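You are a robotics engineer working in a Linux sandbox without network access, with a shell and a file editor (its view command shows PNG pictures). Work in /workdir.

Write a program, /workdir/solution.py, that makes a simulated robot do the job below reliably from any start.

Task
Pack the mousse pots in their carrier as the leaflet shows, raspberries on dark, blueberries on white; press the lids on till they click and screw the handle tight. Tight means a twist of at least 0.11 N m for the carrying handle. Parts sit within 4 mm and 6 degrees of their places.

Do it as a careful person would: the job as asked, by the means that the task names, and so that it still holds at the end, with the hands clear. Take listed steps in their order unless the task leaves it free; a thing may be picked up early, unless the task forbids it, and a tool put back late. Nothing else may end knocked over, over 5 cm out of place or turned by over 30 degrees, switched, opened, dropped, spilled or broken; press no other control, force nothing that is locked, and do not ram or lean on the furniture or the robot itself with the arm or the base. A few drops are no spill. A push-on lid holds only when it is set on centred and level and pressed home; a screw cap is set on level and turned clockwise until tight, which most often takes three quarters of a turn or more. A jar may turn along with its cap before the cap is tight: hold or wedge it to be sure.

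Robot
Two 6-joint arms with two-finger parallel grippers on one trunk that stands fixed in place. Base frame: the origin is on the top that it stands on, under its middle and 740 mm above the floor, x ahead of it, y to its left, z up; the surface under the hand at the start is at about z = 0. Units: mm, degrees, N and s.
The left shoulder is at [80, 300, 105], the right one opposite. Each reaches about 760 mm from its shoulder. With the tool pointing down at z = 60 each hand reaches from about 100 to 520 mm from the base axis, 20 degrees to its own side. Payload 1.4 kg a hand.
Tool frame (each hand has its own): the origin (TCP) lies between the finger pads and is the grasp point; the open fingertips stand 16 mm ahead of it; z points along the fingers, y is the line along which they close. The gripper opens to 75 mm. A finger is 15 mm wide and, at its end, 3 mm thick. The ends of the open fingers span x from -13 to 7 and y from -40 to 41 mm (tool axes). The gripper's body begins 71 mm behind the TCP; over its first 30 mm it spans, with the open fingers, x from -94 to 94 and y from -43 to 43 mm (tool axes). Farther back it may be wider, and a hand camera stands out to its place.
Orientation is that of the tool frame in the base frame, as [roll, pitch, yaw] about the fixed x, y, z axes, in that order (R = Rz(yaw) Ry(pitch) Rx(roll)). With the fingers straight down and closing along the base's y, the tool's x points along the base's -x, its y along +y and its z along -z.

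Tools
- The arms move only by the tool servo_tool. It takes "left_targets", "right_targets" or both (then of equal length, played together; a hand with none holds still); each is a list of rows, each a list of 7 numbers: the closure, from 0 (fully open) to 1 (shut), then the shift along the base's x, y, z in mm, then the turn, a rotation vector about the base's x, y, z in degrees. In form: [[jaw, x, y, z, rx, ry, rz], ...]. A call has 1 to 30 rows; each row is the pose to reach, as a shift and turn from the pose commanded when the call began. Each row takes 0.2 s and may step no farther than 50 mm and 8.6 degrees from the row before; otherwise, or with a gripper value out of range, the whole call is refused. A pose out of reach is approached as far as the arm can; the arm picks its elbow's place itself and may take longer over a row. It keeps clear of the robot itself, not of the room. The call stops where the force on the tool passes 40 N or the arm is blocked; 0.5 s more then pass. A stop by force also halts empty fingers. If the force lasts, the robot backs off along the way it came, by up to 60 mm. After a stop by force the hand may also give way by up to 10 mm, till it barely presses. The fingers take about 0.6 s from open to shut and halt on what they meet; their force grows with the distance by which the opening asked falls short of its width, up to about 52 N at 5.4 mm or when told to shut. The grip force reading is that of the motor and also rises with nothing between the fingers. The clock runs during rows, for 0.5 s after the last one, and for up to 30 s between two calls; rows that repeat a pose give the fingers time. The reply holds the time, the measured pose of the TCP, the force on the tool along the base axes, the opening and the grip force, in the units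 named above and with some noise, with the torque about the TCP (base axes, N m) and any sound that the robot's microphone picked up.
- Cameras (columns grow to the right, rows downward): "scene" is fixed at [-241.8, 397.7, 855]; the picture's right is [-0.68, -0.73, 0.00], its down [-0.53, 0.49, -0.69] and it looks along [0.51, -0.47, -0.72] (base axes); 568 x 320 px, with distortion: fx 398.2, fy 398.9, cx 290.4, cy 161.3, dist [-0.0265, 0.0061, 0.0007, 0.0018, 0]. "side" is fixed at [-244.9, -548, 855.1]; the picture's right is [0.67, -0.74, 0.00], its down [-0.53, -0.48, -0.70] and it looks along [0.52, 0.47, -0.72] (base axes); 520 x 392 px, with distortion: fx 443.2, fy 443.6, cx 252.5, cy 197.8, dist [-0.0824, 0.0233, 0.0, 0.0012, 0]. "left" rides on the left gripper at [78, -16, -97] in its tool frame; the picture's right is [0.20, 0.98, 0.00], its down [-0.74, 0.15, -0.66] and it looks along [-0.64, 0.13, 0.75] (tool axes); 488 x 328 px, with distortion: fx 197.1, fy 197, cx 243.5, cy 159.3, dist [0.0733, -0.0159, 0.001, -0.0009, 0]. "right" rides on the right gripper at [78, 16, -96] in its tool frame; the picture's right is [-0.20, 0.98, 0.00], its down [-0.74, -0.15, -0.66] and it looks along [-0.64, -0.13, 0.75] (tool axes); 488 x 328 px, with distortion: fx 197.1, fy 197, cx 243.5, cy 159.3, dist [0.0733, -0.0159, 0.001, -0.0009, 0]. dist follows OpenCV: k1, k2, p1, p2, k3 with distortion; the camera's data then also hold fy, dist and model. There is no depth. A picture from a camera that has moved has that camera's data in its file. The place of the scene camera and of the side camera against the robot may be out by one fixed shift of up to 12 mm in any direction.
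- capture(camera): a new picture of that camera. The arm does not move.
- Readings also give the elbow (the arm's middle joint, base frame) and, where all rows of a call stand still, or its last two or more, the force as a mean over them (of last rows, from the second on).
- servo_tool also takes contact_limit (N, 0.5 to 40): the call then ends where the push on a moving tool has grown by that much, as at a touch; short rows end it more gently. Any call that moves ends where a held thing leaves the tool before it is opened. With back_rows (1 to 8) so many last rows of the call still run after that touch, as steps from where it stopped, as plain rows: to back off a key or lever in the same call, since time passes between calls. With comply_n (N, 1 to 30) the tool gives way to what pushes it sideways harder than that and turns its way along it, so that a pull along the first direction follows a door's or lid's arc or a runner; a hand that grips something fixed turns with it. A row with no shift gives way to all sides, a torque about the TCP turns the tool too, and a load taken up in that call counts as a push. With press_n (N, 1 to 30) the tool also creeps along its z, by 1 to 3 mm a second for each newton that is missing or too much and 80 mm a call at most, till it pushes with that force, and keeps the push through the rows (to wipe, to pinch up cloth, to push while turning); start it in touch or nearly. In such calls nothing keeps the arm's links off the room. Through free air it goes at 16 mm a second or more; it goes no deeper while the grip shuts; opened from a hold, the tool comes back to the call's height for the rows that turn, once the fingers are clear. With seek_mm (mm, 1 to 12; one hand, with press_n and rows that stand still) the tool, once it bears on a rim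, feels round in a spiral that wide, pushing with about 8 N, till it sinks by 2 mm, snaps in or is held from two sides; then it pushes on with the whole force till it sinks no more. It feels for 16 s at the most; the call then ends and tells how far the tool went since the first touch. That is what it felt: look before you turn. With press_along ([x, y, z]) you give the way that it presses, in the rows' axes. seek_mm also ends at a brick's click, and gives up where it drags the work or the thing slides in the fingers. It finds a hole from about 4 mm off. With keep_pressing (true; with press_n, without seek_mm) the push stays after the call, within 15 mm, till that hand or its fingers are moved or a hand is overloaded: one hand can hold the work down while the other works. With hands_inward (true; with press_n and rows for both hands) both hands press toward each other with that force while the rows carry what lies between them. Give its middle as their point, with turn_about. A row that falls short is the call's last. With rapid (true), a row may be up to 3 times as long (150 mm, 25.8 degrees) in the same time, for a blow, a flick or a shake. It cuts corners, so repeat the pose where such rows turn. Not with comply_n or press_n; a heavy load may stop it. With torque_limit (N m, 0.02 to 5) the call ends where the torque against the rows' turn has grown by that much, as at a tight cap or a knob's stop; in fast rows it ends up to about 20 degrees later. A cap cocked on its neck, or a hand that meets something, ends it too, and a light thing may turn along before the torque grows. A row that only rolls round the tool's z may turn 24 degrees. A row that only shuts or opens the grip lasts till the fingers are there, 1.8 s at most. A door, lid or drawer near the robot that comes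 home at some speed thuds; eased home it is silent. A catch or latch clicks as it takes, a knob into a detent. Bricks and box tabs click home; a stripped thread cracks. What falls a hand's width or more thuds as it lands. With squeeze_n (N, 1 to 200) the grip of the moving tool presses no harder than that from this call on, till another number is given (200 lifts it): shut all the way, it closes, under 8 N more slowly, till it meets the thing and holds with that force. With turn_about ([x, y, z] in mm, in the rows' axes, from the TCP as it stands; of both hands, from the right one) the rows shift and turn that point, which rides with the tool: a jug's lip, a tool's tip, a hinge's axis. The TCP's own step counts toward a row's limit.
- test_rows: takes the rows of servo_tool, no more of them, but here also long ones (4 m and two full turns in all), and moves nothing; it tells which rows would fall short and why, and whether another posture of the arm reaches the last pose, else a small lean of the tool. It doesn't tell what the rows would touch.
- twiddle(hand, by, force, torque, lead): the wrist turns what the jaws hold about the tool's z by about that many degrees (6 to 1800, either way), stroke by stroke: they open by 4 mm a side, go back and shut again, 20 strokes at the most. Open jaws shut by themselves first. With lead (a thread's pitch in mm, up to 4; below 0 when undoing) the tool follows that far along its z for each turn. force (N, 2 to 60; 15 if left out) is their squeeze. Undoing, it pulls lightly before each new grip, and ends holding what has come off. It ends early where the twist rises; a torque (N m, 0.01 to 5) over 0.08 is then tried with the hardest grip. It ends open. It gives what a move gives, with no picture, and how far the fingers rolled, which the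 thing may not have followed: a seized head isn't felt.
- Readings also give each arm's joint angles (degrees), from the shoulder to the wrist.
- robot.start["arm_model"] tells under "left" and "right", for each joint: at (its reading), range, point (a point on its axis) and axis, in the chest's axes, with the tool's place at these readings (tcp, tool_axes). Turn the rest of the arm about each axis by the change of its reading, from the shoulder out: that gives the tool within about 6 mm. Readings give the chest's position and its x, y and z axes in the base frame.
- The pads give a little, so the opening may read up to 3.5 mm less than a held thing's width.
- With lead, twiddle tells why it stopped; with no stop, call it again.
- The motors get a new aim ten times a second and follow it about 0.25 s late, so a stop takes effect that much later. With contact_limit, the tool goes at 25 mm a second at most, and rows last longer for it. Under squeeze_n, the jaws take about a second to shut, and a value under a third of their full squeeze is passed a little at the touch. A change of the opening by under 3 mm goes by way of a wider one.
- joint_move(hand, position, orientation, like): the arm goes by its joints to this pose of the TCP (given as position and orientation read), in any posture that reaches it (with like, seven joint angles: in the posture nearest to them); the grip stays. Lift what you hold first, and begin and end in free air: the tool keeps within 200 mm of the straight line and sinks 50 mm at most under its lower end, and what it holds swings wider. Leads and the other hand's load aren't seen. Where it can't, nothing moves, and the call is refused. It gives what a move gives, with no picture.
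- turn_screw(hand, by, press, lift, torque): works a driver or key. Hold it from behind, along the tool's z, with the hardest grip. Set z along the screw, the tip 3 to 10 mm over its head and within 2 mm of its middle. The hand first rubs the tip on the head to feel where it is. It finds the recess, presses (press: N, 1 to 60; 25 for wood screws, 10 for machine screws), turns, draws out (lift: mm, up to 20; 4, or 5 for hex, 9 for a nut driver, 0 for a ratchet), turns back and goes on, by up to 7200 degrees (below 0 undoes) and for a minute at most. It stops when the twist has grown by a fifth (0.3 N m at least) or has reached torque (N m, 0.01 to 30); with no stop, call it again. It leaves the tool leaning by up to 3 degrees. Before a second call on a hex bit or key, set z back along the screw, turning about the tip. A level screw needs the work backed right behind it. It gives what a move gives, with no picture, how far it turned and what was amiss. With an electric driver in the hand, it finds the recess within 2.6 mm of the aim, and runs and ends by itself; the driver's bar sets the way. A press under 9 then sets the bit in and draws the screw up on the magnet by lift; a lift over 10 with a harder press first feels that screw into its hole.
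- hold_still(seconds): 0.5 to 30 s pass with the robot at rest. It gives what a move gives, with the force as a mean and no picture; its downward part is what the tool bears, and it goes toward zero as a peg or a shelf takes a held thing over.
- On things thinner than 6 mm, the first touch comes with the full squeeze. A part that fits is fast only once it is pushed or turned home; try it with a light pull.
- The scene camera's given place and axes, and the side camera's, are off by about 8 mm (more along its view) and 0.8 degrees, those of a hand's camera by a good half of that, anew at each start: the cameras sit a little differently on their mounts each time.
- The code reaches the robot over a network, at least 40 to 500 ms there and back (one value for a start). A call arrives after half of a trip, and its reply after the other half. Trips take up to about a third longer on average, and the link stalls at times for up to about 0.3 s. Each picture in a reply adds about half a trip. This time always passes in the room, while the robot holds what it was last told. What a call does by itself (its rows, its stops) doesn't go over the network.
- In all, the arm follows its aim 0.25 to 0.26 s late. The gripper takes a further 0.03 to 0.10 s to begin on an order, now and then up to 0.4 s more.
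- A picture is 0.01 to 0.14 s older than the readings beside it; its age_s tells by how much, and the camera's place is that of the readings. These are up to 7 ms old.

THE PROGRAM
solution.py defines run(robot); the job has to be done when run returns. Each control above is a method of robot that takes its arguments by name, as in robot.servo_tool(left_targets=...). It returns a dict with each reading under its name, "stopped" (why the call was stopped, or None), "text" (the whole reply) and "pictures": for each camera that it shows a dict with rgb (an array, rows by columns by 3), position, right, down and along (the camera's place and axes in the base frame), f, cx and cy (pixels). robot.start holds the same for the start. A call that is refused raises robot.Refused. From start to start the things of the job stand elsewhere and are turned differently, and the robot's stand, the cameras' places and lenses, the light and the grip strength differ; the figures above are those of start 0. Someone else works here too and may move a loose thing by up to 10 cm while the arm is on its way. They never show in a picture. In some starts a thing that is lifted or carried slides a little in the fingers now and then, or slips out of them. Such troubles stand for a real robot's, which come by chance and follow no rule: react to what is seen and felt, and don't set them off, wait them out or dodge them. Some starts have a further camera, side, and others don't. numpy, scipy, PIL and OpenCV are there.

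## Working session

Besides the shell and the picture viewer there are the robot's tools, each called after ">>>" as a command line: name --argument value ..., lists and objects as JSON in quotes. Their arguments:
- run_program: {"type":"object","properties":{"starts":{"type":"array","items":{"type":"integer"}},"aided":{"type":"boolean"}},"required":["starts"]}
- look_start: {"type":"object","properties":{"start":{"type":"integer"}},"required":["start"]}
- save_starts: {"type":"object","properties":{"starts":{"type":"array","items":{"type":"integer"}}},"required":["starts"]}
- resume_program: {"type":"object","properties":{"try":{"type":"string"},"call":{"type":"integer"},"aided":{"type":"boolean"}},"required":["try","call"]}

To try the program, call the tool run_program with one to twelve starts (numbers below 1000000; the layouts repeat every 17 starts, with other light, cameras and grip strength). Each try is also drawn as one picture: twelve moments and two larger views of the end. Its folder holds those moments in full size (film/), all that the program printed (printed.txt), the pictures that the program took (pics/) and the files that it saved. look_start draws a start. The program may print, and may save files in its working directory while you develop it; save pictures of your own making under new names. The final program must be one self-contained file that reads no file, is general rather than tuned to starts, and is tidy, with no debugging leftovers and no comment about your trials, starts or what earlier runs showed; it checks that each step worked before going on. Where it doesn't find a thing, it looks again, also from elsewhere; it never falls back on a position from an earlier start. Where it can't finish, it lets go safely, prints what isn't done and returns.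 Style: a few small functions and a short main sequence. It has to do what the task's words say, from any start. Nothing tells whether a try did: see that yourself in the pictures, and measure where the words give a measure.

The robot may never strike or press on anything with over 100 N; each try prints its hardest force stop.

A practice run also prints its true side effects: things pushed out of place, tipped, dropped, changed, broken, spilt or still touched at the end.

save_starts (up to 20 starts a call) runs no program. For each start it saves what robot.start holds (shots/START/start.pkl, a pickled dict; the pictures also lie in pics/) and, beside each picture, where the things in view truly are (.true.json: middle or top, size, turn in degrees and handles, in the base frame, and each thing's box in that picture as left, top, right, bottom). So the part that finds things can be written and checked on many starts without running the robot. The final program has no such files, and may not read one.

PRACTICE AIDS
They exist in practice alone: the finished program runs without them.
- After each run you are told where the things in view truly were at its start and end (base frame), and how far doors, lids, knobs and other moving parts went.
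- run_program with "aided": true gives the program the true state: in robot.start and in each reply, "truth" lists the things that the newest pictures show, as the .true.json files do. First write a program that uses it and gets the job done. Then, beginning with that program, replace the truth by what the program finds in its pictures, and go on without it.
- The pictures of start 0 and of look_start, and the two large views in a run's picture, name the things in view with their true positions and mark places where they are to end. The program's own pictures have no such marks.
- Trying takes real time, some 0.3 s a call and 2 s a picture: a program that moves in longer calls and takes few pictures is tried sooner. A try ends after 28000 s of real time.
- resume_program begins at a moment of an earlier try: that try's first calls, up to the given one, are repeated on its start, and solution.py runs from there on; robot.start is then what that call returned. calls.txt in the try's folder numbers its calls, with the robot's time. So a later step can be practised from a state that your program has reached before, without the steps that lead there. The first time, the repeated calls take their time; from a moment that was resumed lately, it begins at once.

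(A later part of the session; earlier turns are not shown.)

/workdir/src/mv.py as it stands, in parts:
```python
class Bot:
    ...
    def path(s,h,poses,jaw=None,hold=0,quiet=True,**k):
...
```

>>> run_program --starts '[2,6,9,11]' --aided true

```text
start 2: the program crashed; ended at 81 s after 78 calls; force stops 0; side effects: none; picture: runs/004_start2/film.png
truly, at the start (base frame, mm): pot carrier middle [235.0, -225.0, 33.0], turned 171.0 degrees; dark mousse pot middle [317.0, 129.0, 44.0], turned 83.0 degrees; raspberry middle [215.0, 31.0, 25.0], turned -115.0 degrees; white mousse pot middle [436.0, 299.0, 44.0], turned -44.0 degrees; blueberry middle [317.0, 258.0, 24.0], turned 3.0 degrees; white mousse pot middle [169.0, 257.0, 35.0], turned 38.0 degrees; blueberry middle [279.0, 345.0, 9.0], turned 45.0 degrees; dark mousse pot middle [141.0, 164.0, 26.0], turned 104.0 degrees; raspberry middle [494.0, -26.0, 25.0], turned 139.0 degrees; dome lid middle [203.0, -73.0, 31.0], turned 107.0 degrees; dome lid middle [346.0, -428.0, 31.0], turned 173.0 degrees; dome lid middle [487.0, -105.0, 31.0], turned 145.0 degrees; dome lid middle [239.0, -396.0, 31.0], turned -159.0 degrees; carrying handle middle [453.0, -223.0, 72.0], turned -17.0 degrees; maple board middle [358.0, -70.0, 8.0], turned -90.0 degrees; mousse pot leaflet middle [642.0, -60.0, 133.0], turned -90.0 degrees
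truly, at the end (base frame, mm): pot carrier middle [235.0, -225.0, 33.0], turned 171.0 degrees; dark mousse pot middle [317.0, 129.0, 44.0], turned 83.0 degrees; raspberry middle [215.0, 31.0, 25.0], turned -115.0 degrees; white mousse pot middle [436.0, 299.0, 44.0], turned -44.0 degrees; blueberry middle [317.0, 258.0, 24.0], turned 3.0 degrees; white mousse pot middle [169.0, 257.0, 35.0], turned 38.0 degrees; blueberry middle [279.0, 345.0, 9.0], turned 45.0 degrees; dark mousse pot middle [141.0, 164.0, 26.0], turned 104.0 degrees; raspberry middle [494.0, -26.0, 25.0], turned 139.0 degrees; dome lid middle [203.0, -73.0, 31.0], turned 107.0 degrees; dome lid middle [346.0, -428.0, 31.0], turned 173.0 degrees; dome lid middle [487.0, -105.0, 31.0], turned 145.0 degrees; dome lid middle [239.0, -396.0, 31.0], turned -159.0 degrees; carrying handle middle [453.0, -223.0, 72.0], turned -17.0 degrees; maple board middle [358.0, -70.0, 8.0], turned -90.0 degrees; mousse pot leaflet middle [642.0, -60.0, 133.0], turned -90.0 degrees
Traceback (most recent call last):
  File "solution.py", line 106, in run
    if safe(h,p,R,T) and b.high(h,p,R) and safe(h,*b.high(h,p,R,190),T) is not None:
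                                           ~~~~^^^^^^^^^^^^^^^^^^^^^^^^
TypeError: Value after * must be an iterable, not NoneType

start 6: the program ran to its end; ended at 241 s after 173 calls; force stops 0; side effects: none; picture: runs/004_start6/film.png
truly, at the start (base frame, mm): pot carrier middle [333.0, 40.0, 33.0], turned -90.0 degrees; dark mousse pot middle [311.0, 439.0, 35.0], turned -8.0 degrees; raspberry middle [452.0, 246.0, 25.0], turned -174.0 degrees; white mousse pot middle [304.0, 335.0, 44.0], turned 89.0 degrees; blueberry middle [178.0, 150.0, 10.0], turned 67.0 degrees; white mousse pot middle [206.0, 252.0, 44.0], turned -91.0 degrees; blueberry middle [297.0, 263.0, 24.0], turned -16.0 degrees; dark mousse pot middle [167.0, 37.0, 29.0], turned 3.0 degrees; raspberry middle [470.0, 180.0, 25.0], turned 90.0 degrees; dome lid middle [494.0, -221.0, 31.0], turned -159.0 degrees; dome lid middle [175.0, -203.0, 25.0], turned 79.0 degrees; dome lid middle [281.0, -309.0, 31.0], turned 149.0 degrees; dome lid middle [395.0, -281.0, 31.0], turned 162.0 degrees; carrying handle middle [505.0, -15.0, 72.0], turned 156.0 degrees; maple board middle [353.0, 40.0, 8.0], turned -90.0 degrees; mousse pot leaflet middle [652.0, 35.0, 133.0], turned -90.0 degrees
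truly, at the end (base frame, mm): pot carrier middle [333.0, 40.0, 33.0], turned -90.0 degrees; dark mousse pot middle [311.0, 439.0, 35.0], turned -8.0 degrees; raspberry middle [452.0, 246.0, 25.0], turned -174.0 degrees; white mousse pot middle [304.0, 335.0, 44.0], turned 89.0 degrees; blueberry middle [178.0, 150.0, 10.0], turned 67.0 degrees; white mousse pot middle [206.0, 252.0, 44.0], turned -91.0 degrees; blueberry middle [297.0, 263.0, 24.0], turned -16.0 degrees; dark mousse pot middle [167.0, 37.0, 29.0], turned 3.0 degrees; raspberry middle [470.0, 180.0, 25.0], turned 90.0 degrees; dome lid middle [494.0, -221.0, 31.0], turned -159.0 degrees; dome lid middle [175.0, -203.0, 25.0], turned 79.0 degrees; dome lid middle [281.0, -309.0, 31.0], turned 149.0 degrees; dome lid middle [395.0, -281.0, 31.0], turned 162.0 degrees; carrying handle middle [505.0, -15.0, 72.0], turned 156.0 degrees; maple board middle [353.0, 40.0, 8.0], turned -90.0 degrees

start 9: the program crashed; ended at 101 s after 86 calls; force stops 0; side effects: none; picture: runs/004_start9/film.png
truly, at the start (base frame, mm): pot carrier middle [306.0, 5.0, 33.0], turned -180.0 degrees; dark mousse pot middle [336.0, 189.0, 44.0], turned -40.0 degrees; raspberry middle [177.0, 111.0, 10.0], turned 102.0 degrees; white mousse pot middle [130.0, 192.0, 26.0], turned -87.0 degrees; blueberry middle [265.0, 423.0, 10.0], turned -169.0 degrees; white mousse pot middle [372.0, 393.0, 44.0], turned -17.0 degrees; blueberry middle [166.0, 357.0, 9.0], turned 54.0 degrees; dark mousse pot middle [290.0, 337.0, 44.0], turned 119.0 degrees; raspberry middle [182.0, 305.0, 10.0], turned 121.0 degrees; dome lid middle [471.0, -122.0, 31.0], turned 152.0 degrees; dome lid middle [482.0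, 28.0, 31.0], turned 79.0 degrees; dome lid middle [407.0, -319.0, 31.0], turned 83.0 degrees; dome lid middle [238.0, -130.0, 31.0], turned 103.0 degrees; carrying handle middle [479.0, -276.0, 72.0], turned 66.0 degrees; maple board middle [353.0, 40.0, 8.0], turned -90.0 degrees; mousse pot leaflet middle [636.0, 52.0, 133.0], turned -92.0 degrees
truly, at the end (base frame, mm): pot carrier middle [306.0, 5.0, 33.0], turned -180.0 degrees; dark mousse pot middle [336.0, 189.0, 44.0], turned -40.0 degrees; raspberry middle [177.0, 111.0, 10.0], turned 102.0 degrees; white mousse pot middle [130.0, 192.0, 26.0], turned -87.0 degrees; blueberry middle [265.0, 423.0, 10.0], turned -169.0 degrees; white mousse pot middle [372.0, 393.0, 44.0], turned -17.0 degrees; blueberry middle [166.0, 357.0, 9.0], turned 54.0 degrees; dark mousse pot middle [290.0, 337.0, 44.0], turned 119.0 degrees; raspberry middle [182.0, 305.0, 10.0], turned 121.0 degrees; dome lid middle [471.0, -122.0, 31.0], turned 152.0 degrees; dome lid middle [482.0, 28.0, 31.0], turned 79.0 degrees; dome lid middle [407.0, -319.0, 31.0], turned 83.0 degrees; dome lid middle [238.0, -130.0, 31.0], turned 103.0 degrees; carrying handle middle [479.0, -276.0, 72.0], turned 66.0 degrees; maple board middle [353.0, 40.0, 8.0], turned -90.0 degrees; mousse pot leaflet middle [636.0, 52.0, 133.0], turned -92.0 degrees
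Traceback (most recent call last):
  File "solution.py", line 106, in run
    if safe(h,p,R,T) and b.high(h,p,R) and safe(h,*b.high(h,p,R,190),T) is not None:
                                           ~~~~^^^^^^^^^^^^^^^^^^^^^^^^
TypeError: Value after * must be an iterable, not NoneType

start 11: the program ran to its end; ended at 208 s after 165 calls; force stops 0; side effects: none; picture: runs/004_start11/film.png
truly, at the start (base frame, mm): pot carrier middle [214.0, -72.0, 33.0], turned 153.0 degrees; dark mousse pot middle [353.0, 129.0, 44.0], turned 134.0 degrees; raspberry middle [500.0, 140.0, 25.0], turned -105.0 degrees; white mousse pot middle [444.0, 49.0, 44.0], turned 52.0 degrees; blueberry middle [361.0, 29.0, 24.0], turned -77.0 degrees; white mousse pot middle [385.0, 304.0, 44.0], turned -62.0 degrees; blueberry middle [264.0, 335.0, 9.0], turned -111.0 degrees; dark mousse pot middle [392.0, -41.0, 44.0], turned -150.0 degrees; raspberry middle [146.0, 120.0, 10.0], turned -90.0 degrees; dome lid middle [259.0, -405.0, 31.0], turned -37.0 degrees; dome lid middle [473.0, -216.0, 31.0], turned 42.0 degrees; dome lid middle [379.0, -260.0, 31.0], turned -135.0 degrees; dome lid middle [492.0, -125.0, 31.0], turned 148.0 degrees; carrying handle middle [335.0, -365.0, 31.0], turned -152.0 degrees; maple board middle [353.0, -60.0, 8.0], turned -90.0 degrees; mousse pot leaflet middle [640.0, -60.0, 133.0], turned -90.0 degrees
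truly, at the end (base frame, mm): pot carrier middle [214.0, -72.0, 33.0], turned 153.0 degrees; dark mousse pot middle [353.0, 129.0, 44.0], turned 134.0 degrees; raspberry middle [500.0, 140.0, 25.0], turned -105.0 degrees; white mousse pot middle [444.0, 49.0, 44.0], turned 52.0 degrees; blueberry middle [361.0, 29.0, 24.0], turned -77.0 degrees; white mousse pot middle [385.0, 304.0, 44.0], turned -62.0 degrees; blueberry middle [264.0, 335.0, 9.0], turned -111.0 degrees; dark mousse pot middle [392.0, -41.0, 44.0], turned -150.0 degrees; raspberry middle [146.0, 120.0, 10.0], turned -90.0 degrees; dome lid middle [259.0, -405.0, 31.0], turned -37.0 degrees; dome lid middle [473.0, -216.0, 31.0], turned 42.0 degrees; dome lid middle [379.0, -260.0, 31.0], turned -135.0 degrees; dome lid middle [492.0, -125.0, 31.0], turned 148.0 degrees; carrying handle middle [335.0, -365.0, 31.0], turned -152.0 degrees; maple board middle [353.0, -60.0, 8.0], turned -90.0 degrees; mousse pot leaflet middle [640.0, -60.0, 133.0], turned -90.0 degrees
```

```bash
cd /workdir; ls runs; du -sh runs
```

```text
002_start11
003_start12
004_start11
004_start2
004_start6
004_start9
69M	runs
```

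```bash
cd /workdir; sed -i 's/ and safe(h,\*b.high(h,p,R,190),T) is not None//' src/e2.py; cat > tools/data.py <<'E'
import pickle,glob,json,cv2,numpy as np
def load(run):
    log,shots=pickle.load(open(f'/workdir/runs/{run}/log.pkl','rb'))
    fs=sorted([f for f in glob.glob(f'/workdir/runs/{run}/pics/*.png') if not f.split('/')[-1].startswith('000_')],key=lambda f:int(f.split('/')[-1].split('_')[0]))
    fs=fs[len(fs)-len(shots):]
    for s,f in zip(shots,fs):
        assert s['hand'] in f; s['file']=f
    return log,shots
def img(s): return cv2.imread(s['file'])[...,::-1].copy()
def grid(ims,cols,out):
    h=max(i.shape[0] for i in ims);w=max(i.shape[1] for i in ims)
    M=np.zeros(((len(ims)+cols-1)//cols*h,cols*w,3),np.uint8)
    for k,i in enumerate(ims): M[k//cols*h:k//cols*h+i.shape[0],k%cols*w:k%cols*w+i.shape[1]]=i
    cv2.imwrite(out,M[...,::-1])
E
python3 - <<'E'
import sys; sys.path[:0]=['tools','src']
from data import *
ims=[];sv=[]
for run in('004_start6','004_start11'):
    log,S=load(run)
    for s in S:
        if s['tag']=='survey' and run=='004_start6': sv.append(img(s)[::-1,::-1])
        if isinstance(s['tag'],tuple) and 'carrier' not in s['tag'][0]:
            t=[t for t in s['truth'] if np.linalg.norm(np.array(t['centre'])-s['tag'][1])<5]
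            if not t or 'box' not in t[0]: print('nobox',s['tag']); continue
            t=t[0]; b=t['box']; c=((b[0]+b[2])/2,(b[1]+b[3])/2); w=int(max(b[2]-b[0],b[3]-b[1])*1.25)
            im=cv2.resize(cv2.getRectSubPix(img(s),(w,w),c),(230,230),interpolation=cv2.INTER_CUBIC)[::-1,::-1].copy()
            cv2.putText(im,f"T{t['tilt']} {w}px",(2,12),0,.45,(255,255,0)); ims.append(im)
grid(ims,8,'v/a.png'); grid(sv,3,'v/b.png')
E
```

```text
nobox ('dark mousse pot', (np.float64(167.0), np.float64(37.0), np.float64(29.0)))
nobox ('blueberry', (np.float64(178.0), np.float64(150.0), np.float64(10.0)))
nobox ('blueberry', (np.float64(178.0), np.float64(150.0), np.float64(10.0)))
nobox ('blueberry', (np.float64(178.0), np.float64(150.0), np.float64(10.0)))
nobox ('white mousse pot', (np.float64(206.0), np.float64(252.0), np.float64(44.0)))
nobox ('raspberry', (np.float64(470.0), np.float64(180.0), np.float64(25.0)))
nobox ('raspberry', (np.float64(452.0), np.float64(246.0), np.float64(25.0)))
nobox ('white mousse pot', (np.float64(304.0), np.float64(335.0), np.float64(44.0)))
nobox ('dark mousse pot', (np.float64(311.0), np.float64(439.0), np.float64(35.0)))
nobox ('dark mousse pot', (np.float64(311.0), np.float64(439.0), np.float64(35.0)))
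nobox ('dark mousse pot', (np.float64(311.0), np.float64(439.0), np.float64(35.0)))
nobox ('dome lid', (np.float64(281.0), np.float64(-309.0), np.float64(31.0)))
nobox ('dome lid', (np.float64(395.0), np.float64(-281.0), np.float64(31.0)))
nobox ('dome lid', (np.float64(494.0), np.float64(-221.0), np.float64(31.0)))
nobox ('carrying handle', (np.float64(505.0), np.float64(-15.0), np.float64(72.0)))
nobox ('dome lid', (np.float64(175.0), np.float64(-203.0), np.float64(25.0)))
nobox ('dome lid', (np.float64(175.0), np.float64(-203.0), np.float64(25.0)))
nobox ('dome lid', (np.float64(175.0), np.float64(-203.0), np.float64(25.0)))
nobox ('raspberry', (np.float64(146.0), np.float64(120.0), np.float64(10.0)))
nobox ('raspberry', (np.float64(146.0), np.float64(120.0), np.float64(10.0)))
nobox ('raspberry', (np.float64(146.0), np.float64(120.0), np.float64(10.0)))
nobox ('white mousse pot', (np.float64(444.0), np.float64(49.0), np.float64(44.0)))
nobox ('dark mousse pot', (np.float64(353.0), np.float64(129.0), np.float64(44.0)))
nobox ('raspberry', (np.float64(500.0), np.float64(140.0), np.float64(25.0)))
nobox ('white mousse pot', (np.float64(385.0), np.float64(304.0), np.float64(44.0)))
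nobox ('blueberry', (np.float64(264.0), np.float64(335.0), np.float64(9.0)))
nobox ('dome lid', (np.float64(259.0), np.float64(-405.0), np.float64(31.0)))
nobox ('carrying handle', (np.float64(335.0), np.float64(-365.0), np.float64(31.0)))
nobox ('carrying handle', (np.float64(335.0), np.float64(-365.0), np.float64(31.0)))
nobox ('carrying handle', (np.float64(335.0), np.float64(-365.0), np.float64(31.0)))
nobox ('dome lid', (np.float64(379.0), np.float64(-260.0), np.float64(31.0)))
nobox ('dome lid', (np.float64(473.0), np.float64(-216.0), np.float64(31.0)))
nobox ('dome lid', (np.float64(492.0), np.float64(-125.0), np.float64(31.0)))
nobox ('dark mousse pot', (np.float64(392.0), np.float64(-41.0), np.float64(44.0)))Traceback (most recent call last):
  File "<stdin>", line 14, in <module>
  File "/workdir/tools/data.py", line 11, in grid
    h=max(i.shape[0] for i in ims);w=max(i.shape[1] for i in ims)
ValueError: max() iterable argument is empty
```

View /workdir/v/a.png

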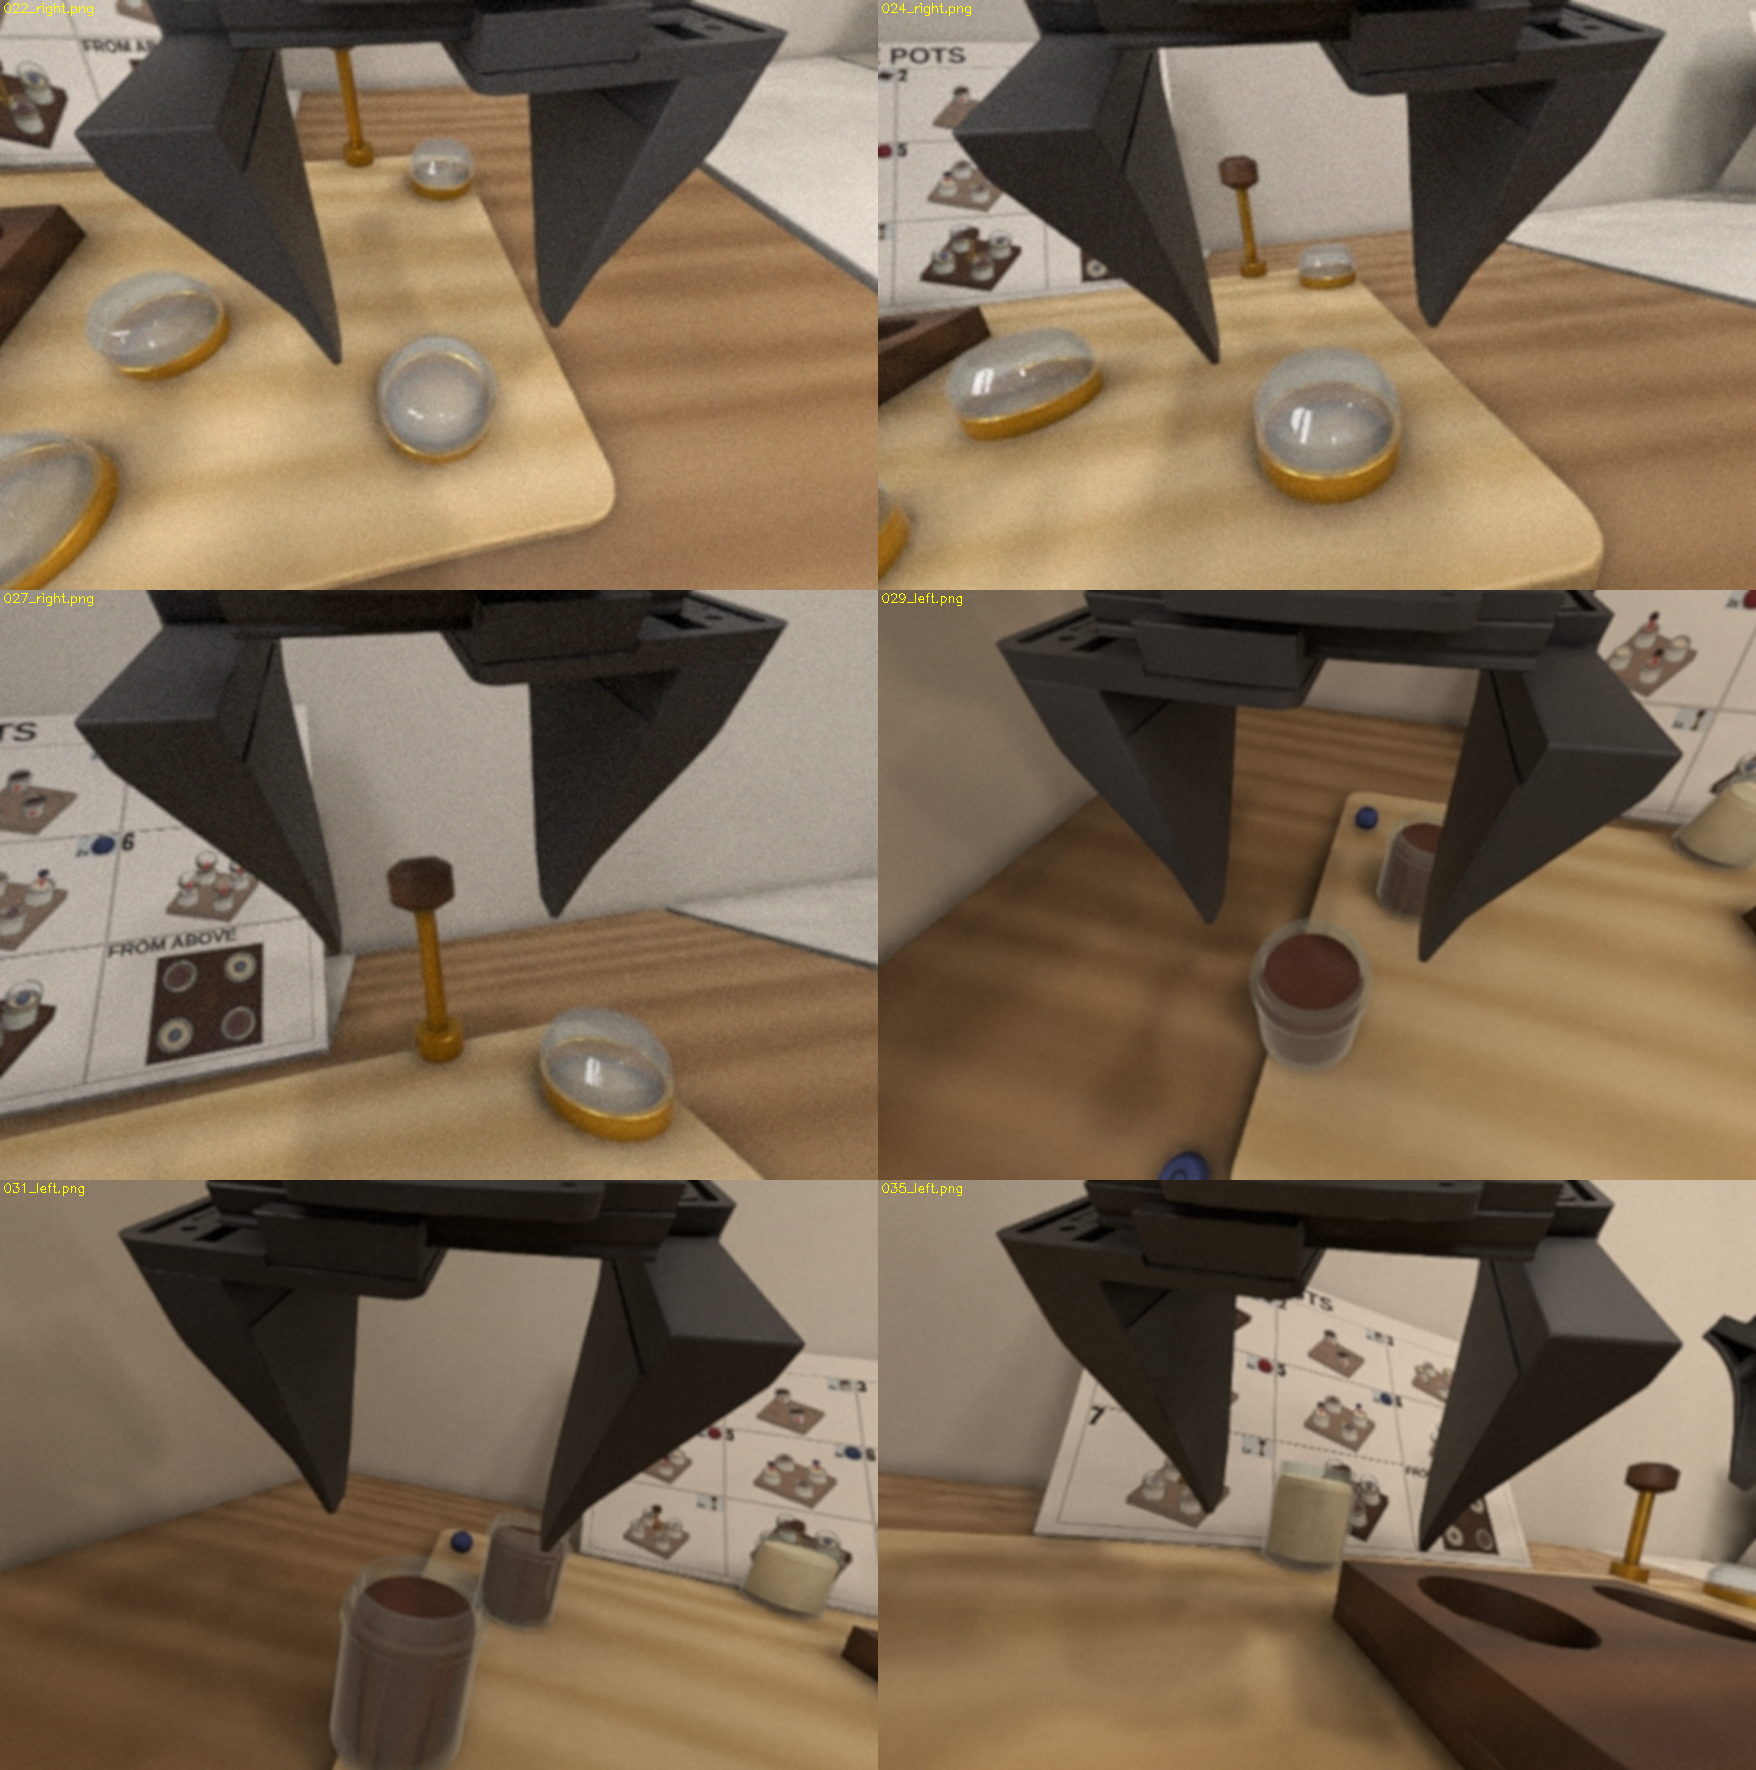

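View /workdir/v/b.png

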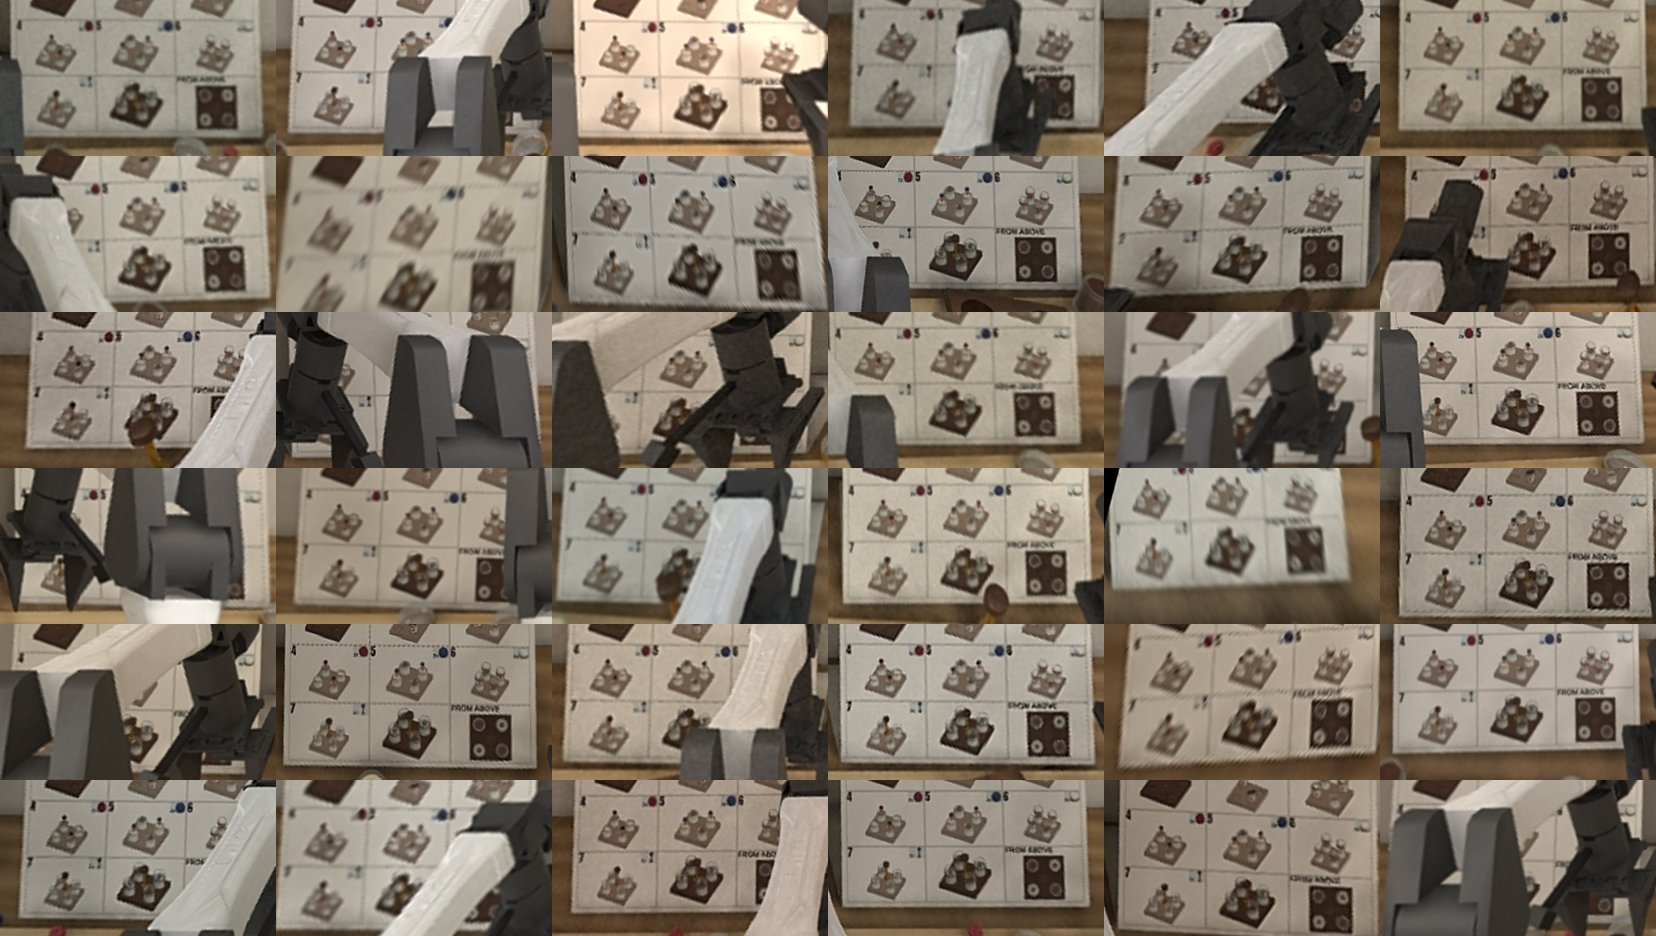

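```bash
cd /workdir; rm -f v/*.png; cat >> tools/data.py <<'E'
def proj0(c,X):
    Y=(np.array(X,float)-c['position'])@np.array([c['right'],c['down'],c['along']]).T
    x=Y[...,:2]/Y[...,2:]; r=(x*x).sum(-1,keepdims=True)
    return x*(1+c['dist'][0]*r+c['dist'][1]*r*r)*[c['f'],c['fy']]+[c['cx'],c['cy']],Y[...,2]
E
python3 - <<'E'
import sys; sys.path[:0]=['tools','src']
from data import *
ims=[];sv=[]
for run in('004_start6','004_start11'):
    log,S=load(run)
    for s in S:
        if s['tag']=='survey' and run=='004_start6':
            im=img(s)
            for t in s['truth']:
                u,z=proj0(s['cam'],t['centre'])
                if z>100: cv2.circle(im,tuple(u.astype(int)),2,(0,255,0),-1)
            sv.append(im[::-1,::-1][90:])
        if isinstance(s['tag'],tuple) and 'carrier' not in s['tag'][0]:
            t=[t for t in s['truth'] if np.linalg.norm(np.array(t['centre'])-s['tag'][1])<5][0]
            c,z=proj0(s['cam'],t['centre']); w=int(max(t['size'])*197/z*1.5+14)
            im=cv2.resize(cv2.getRectSubPix(img(s),(w,w),tuple(c)),(220,220),interpolation=cv2.INTER_CUBIC)[::-1,::-1].copy()
            cv2.putText(im,f"T{t['tilt']} {w}px",(2,12),0,.45,(255,255,0)); ims.append(im)
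grid(ims,7,'v/a.png'); grid(sv,3,'v/b.png')
E
```

```text
(no output)
```

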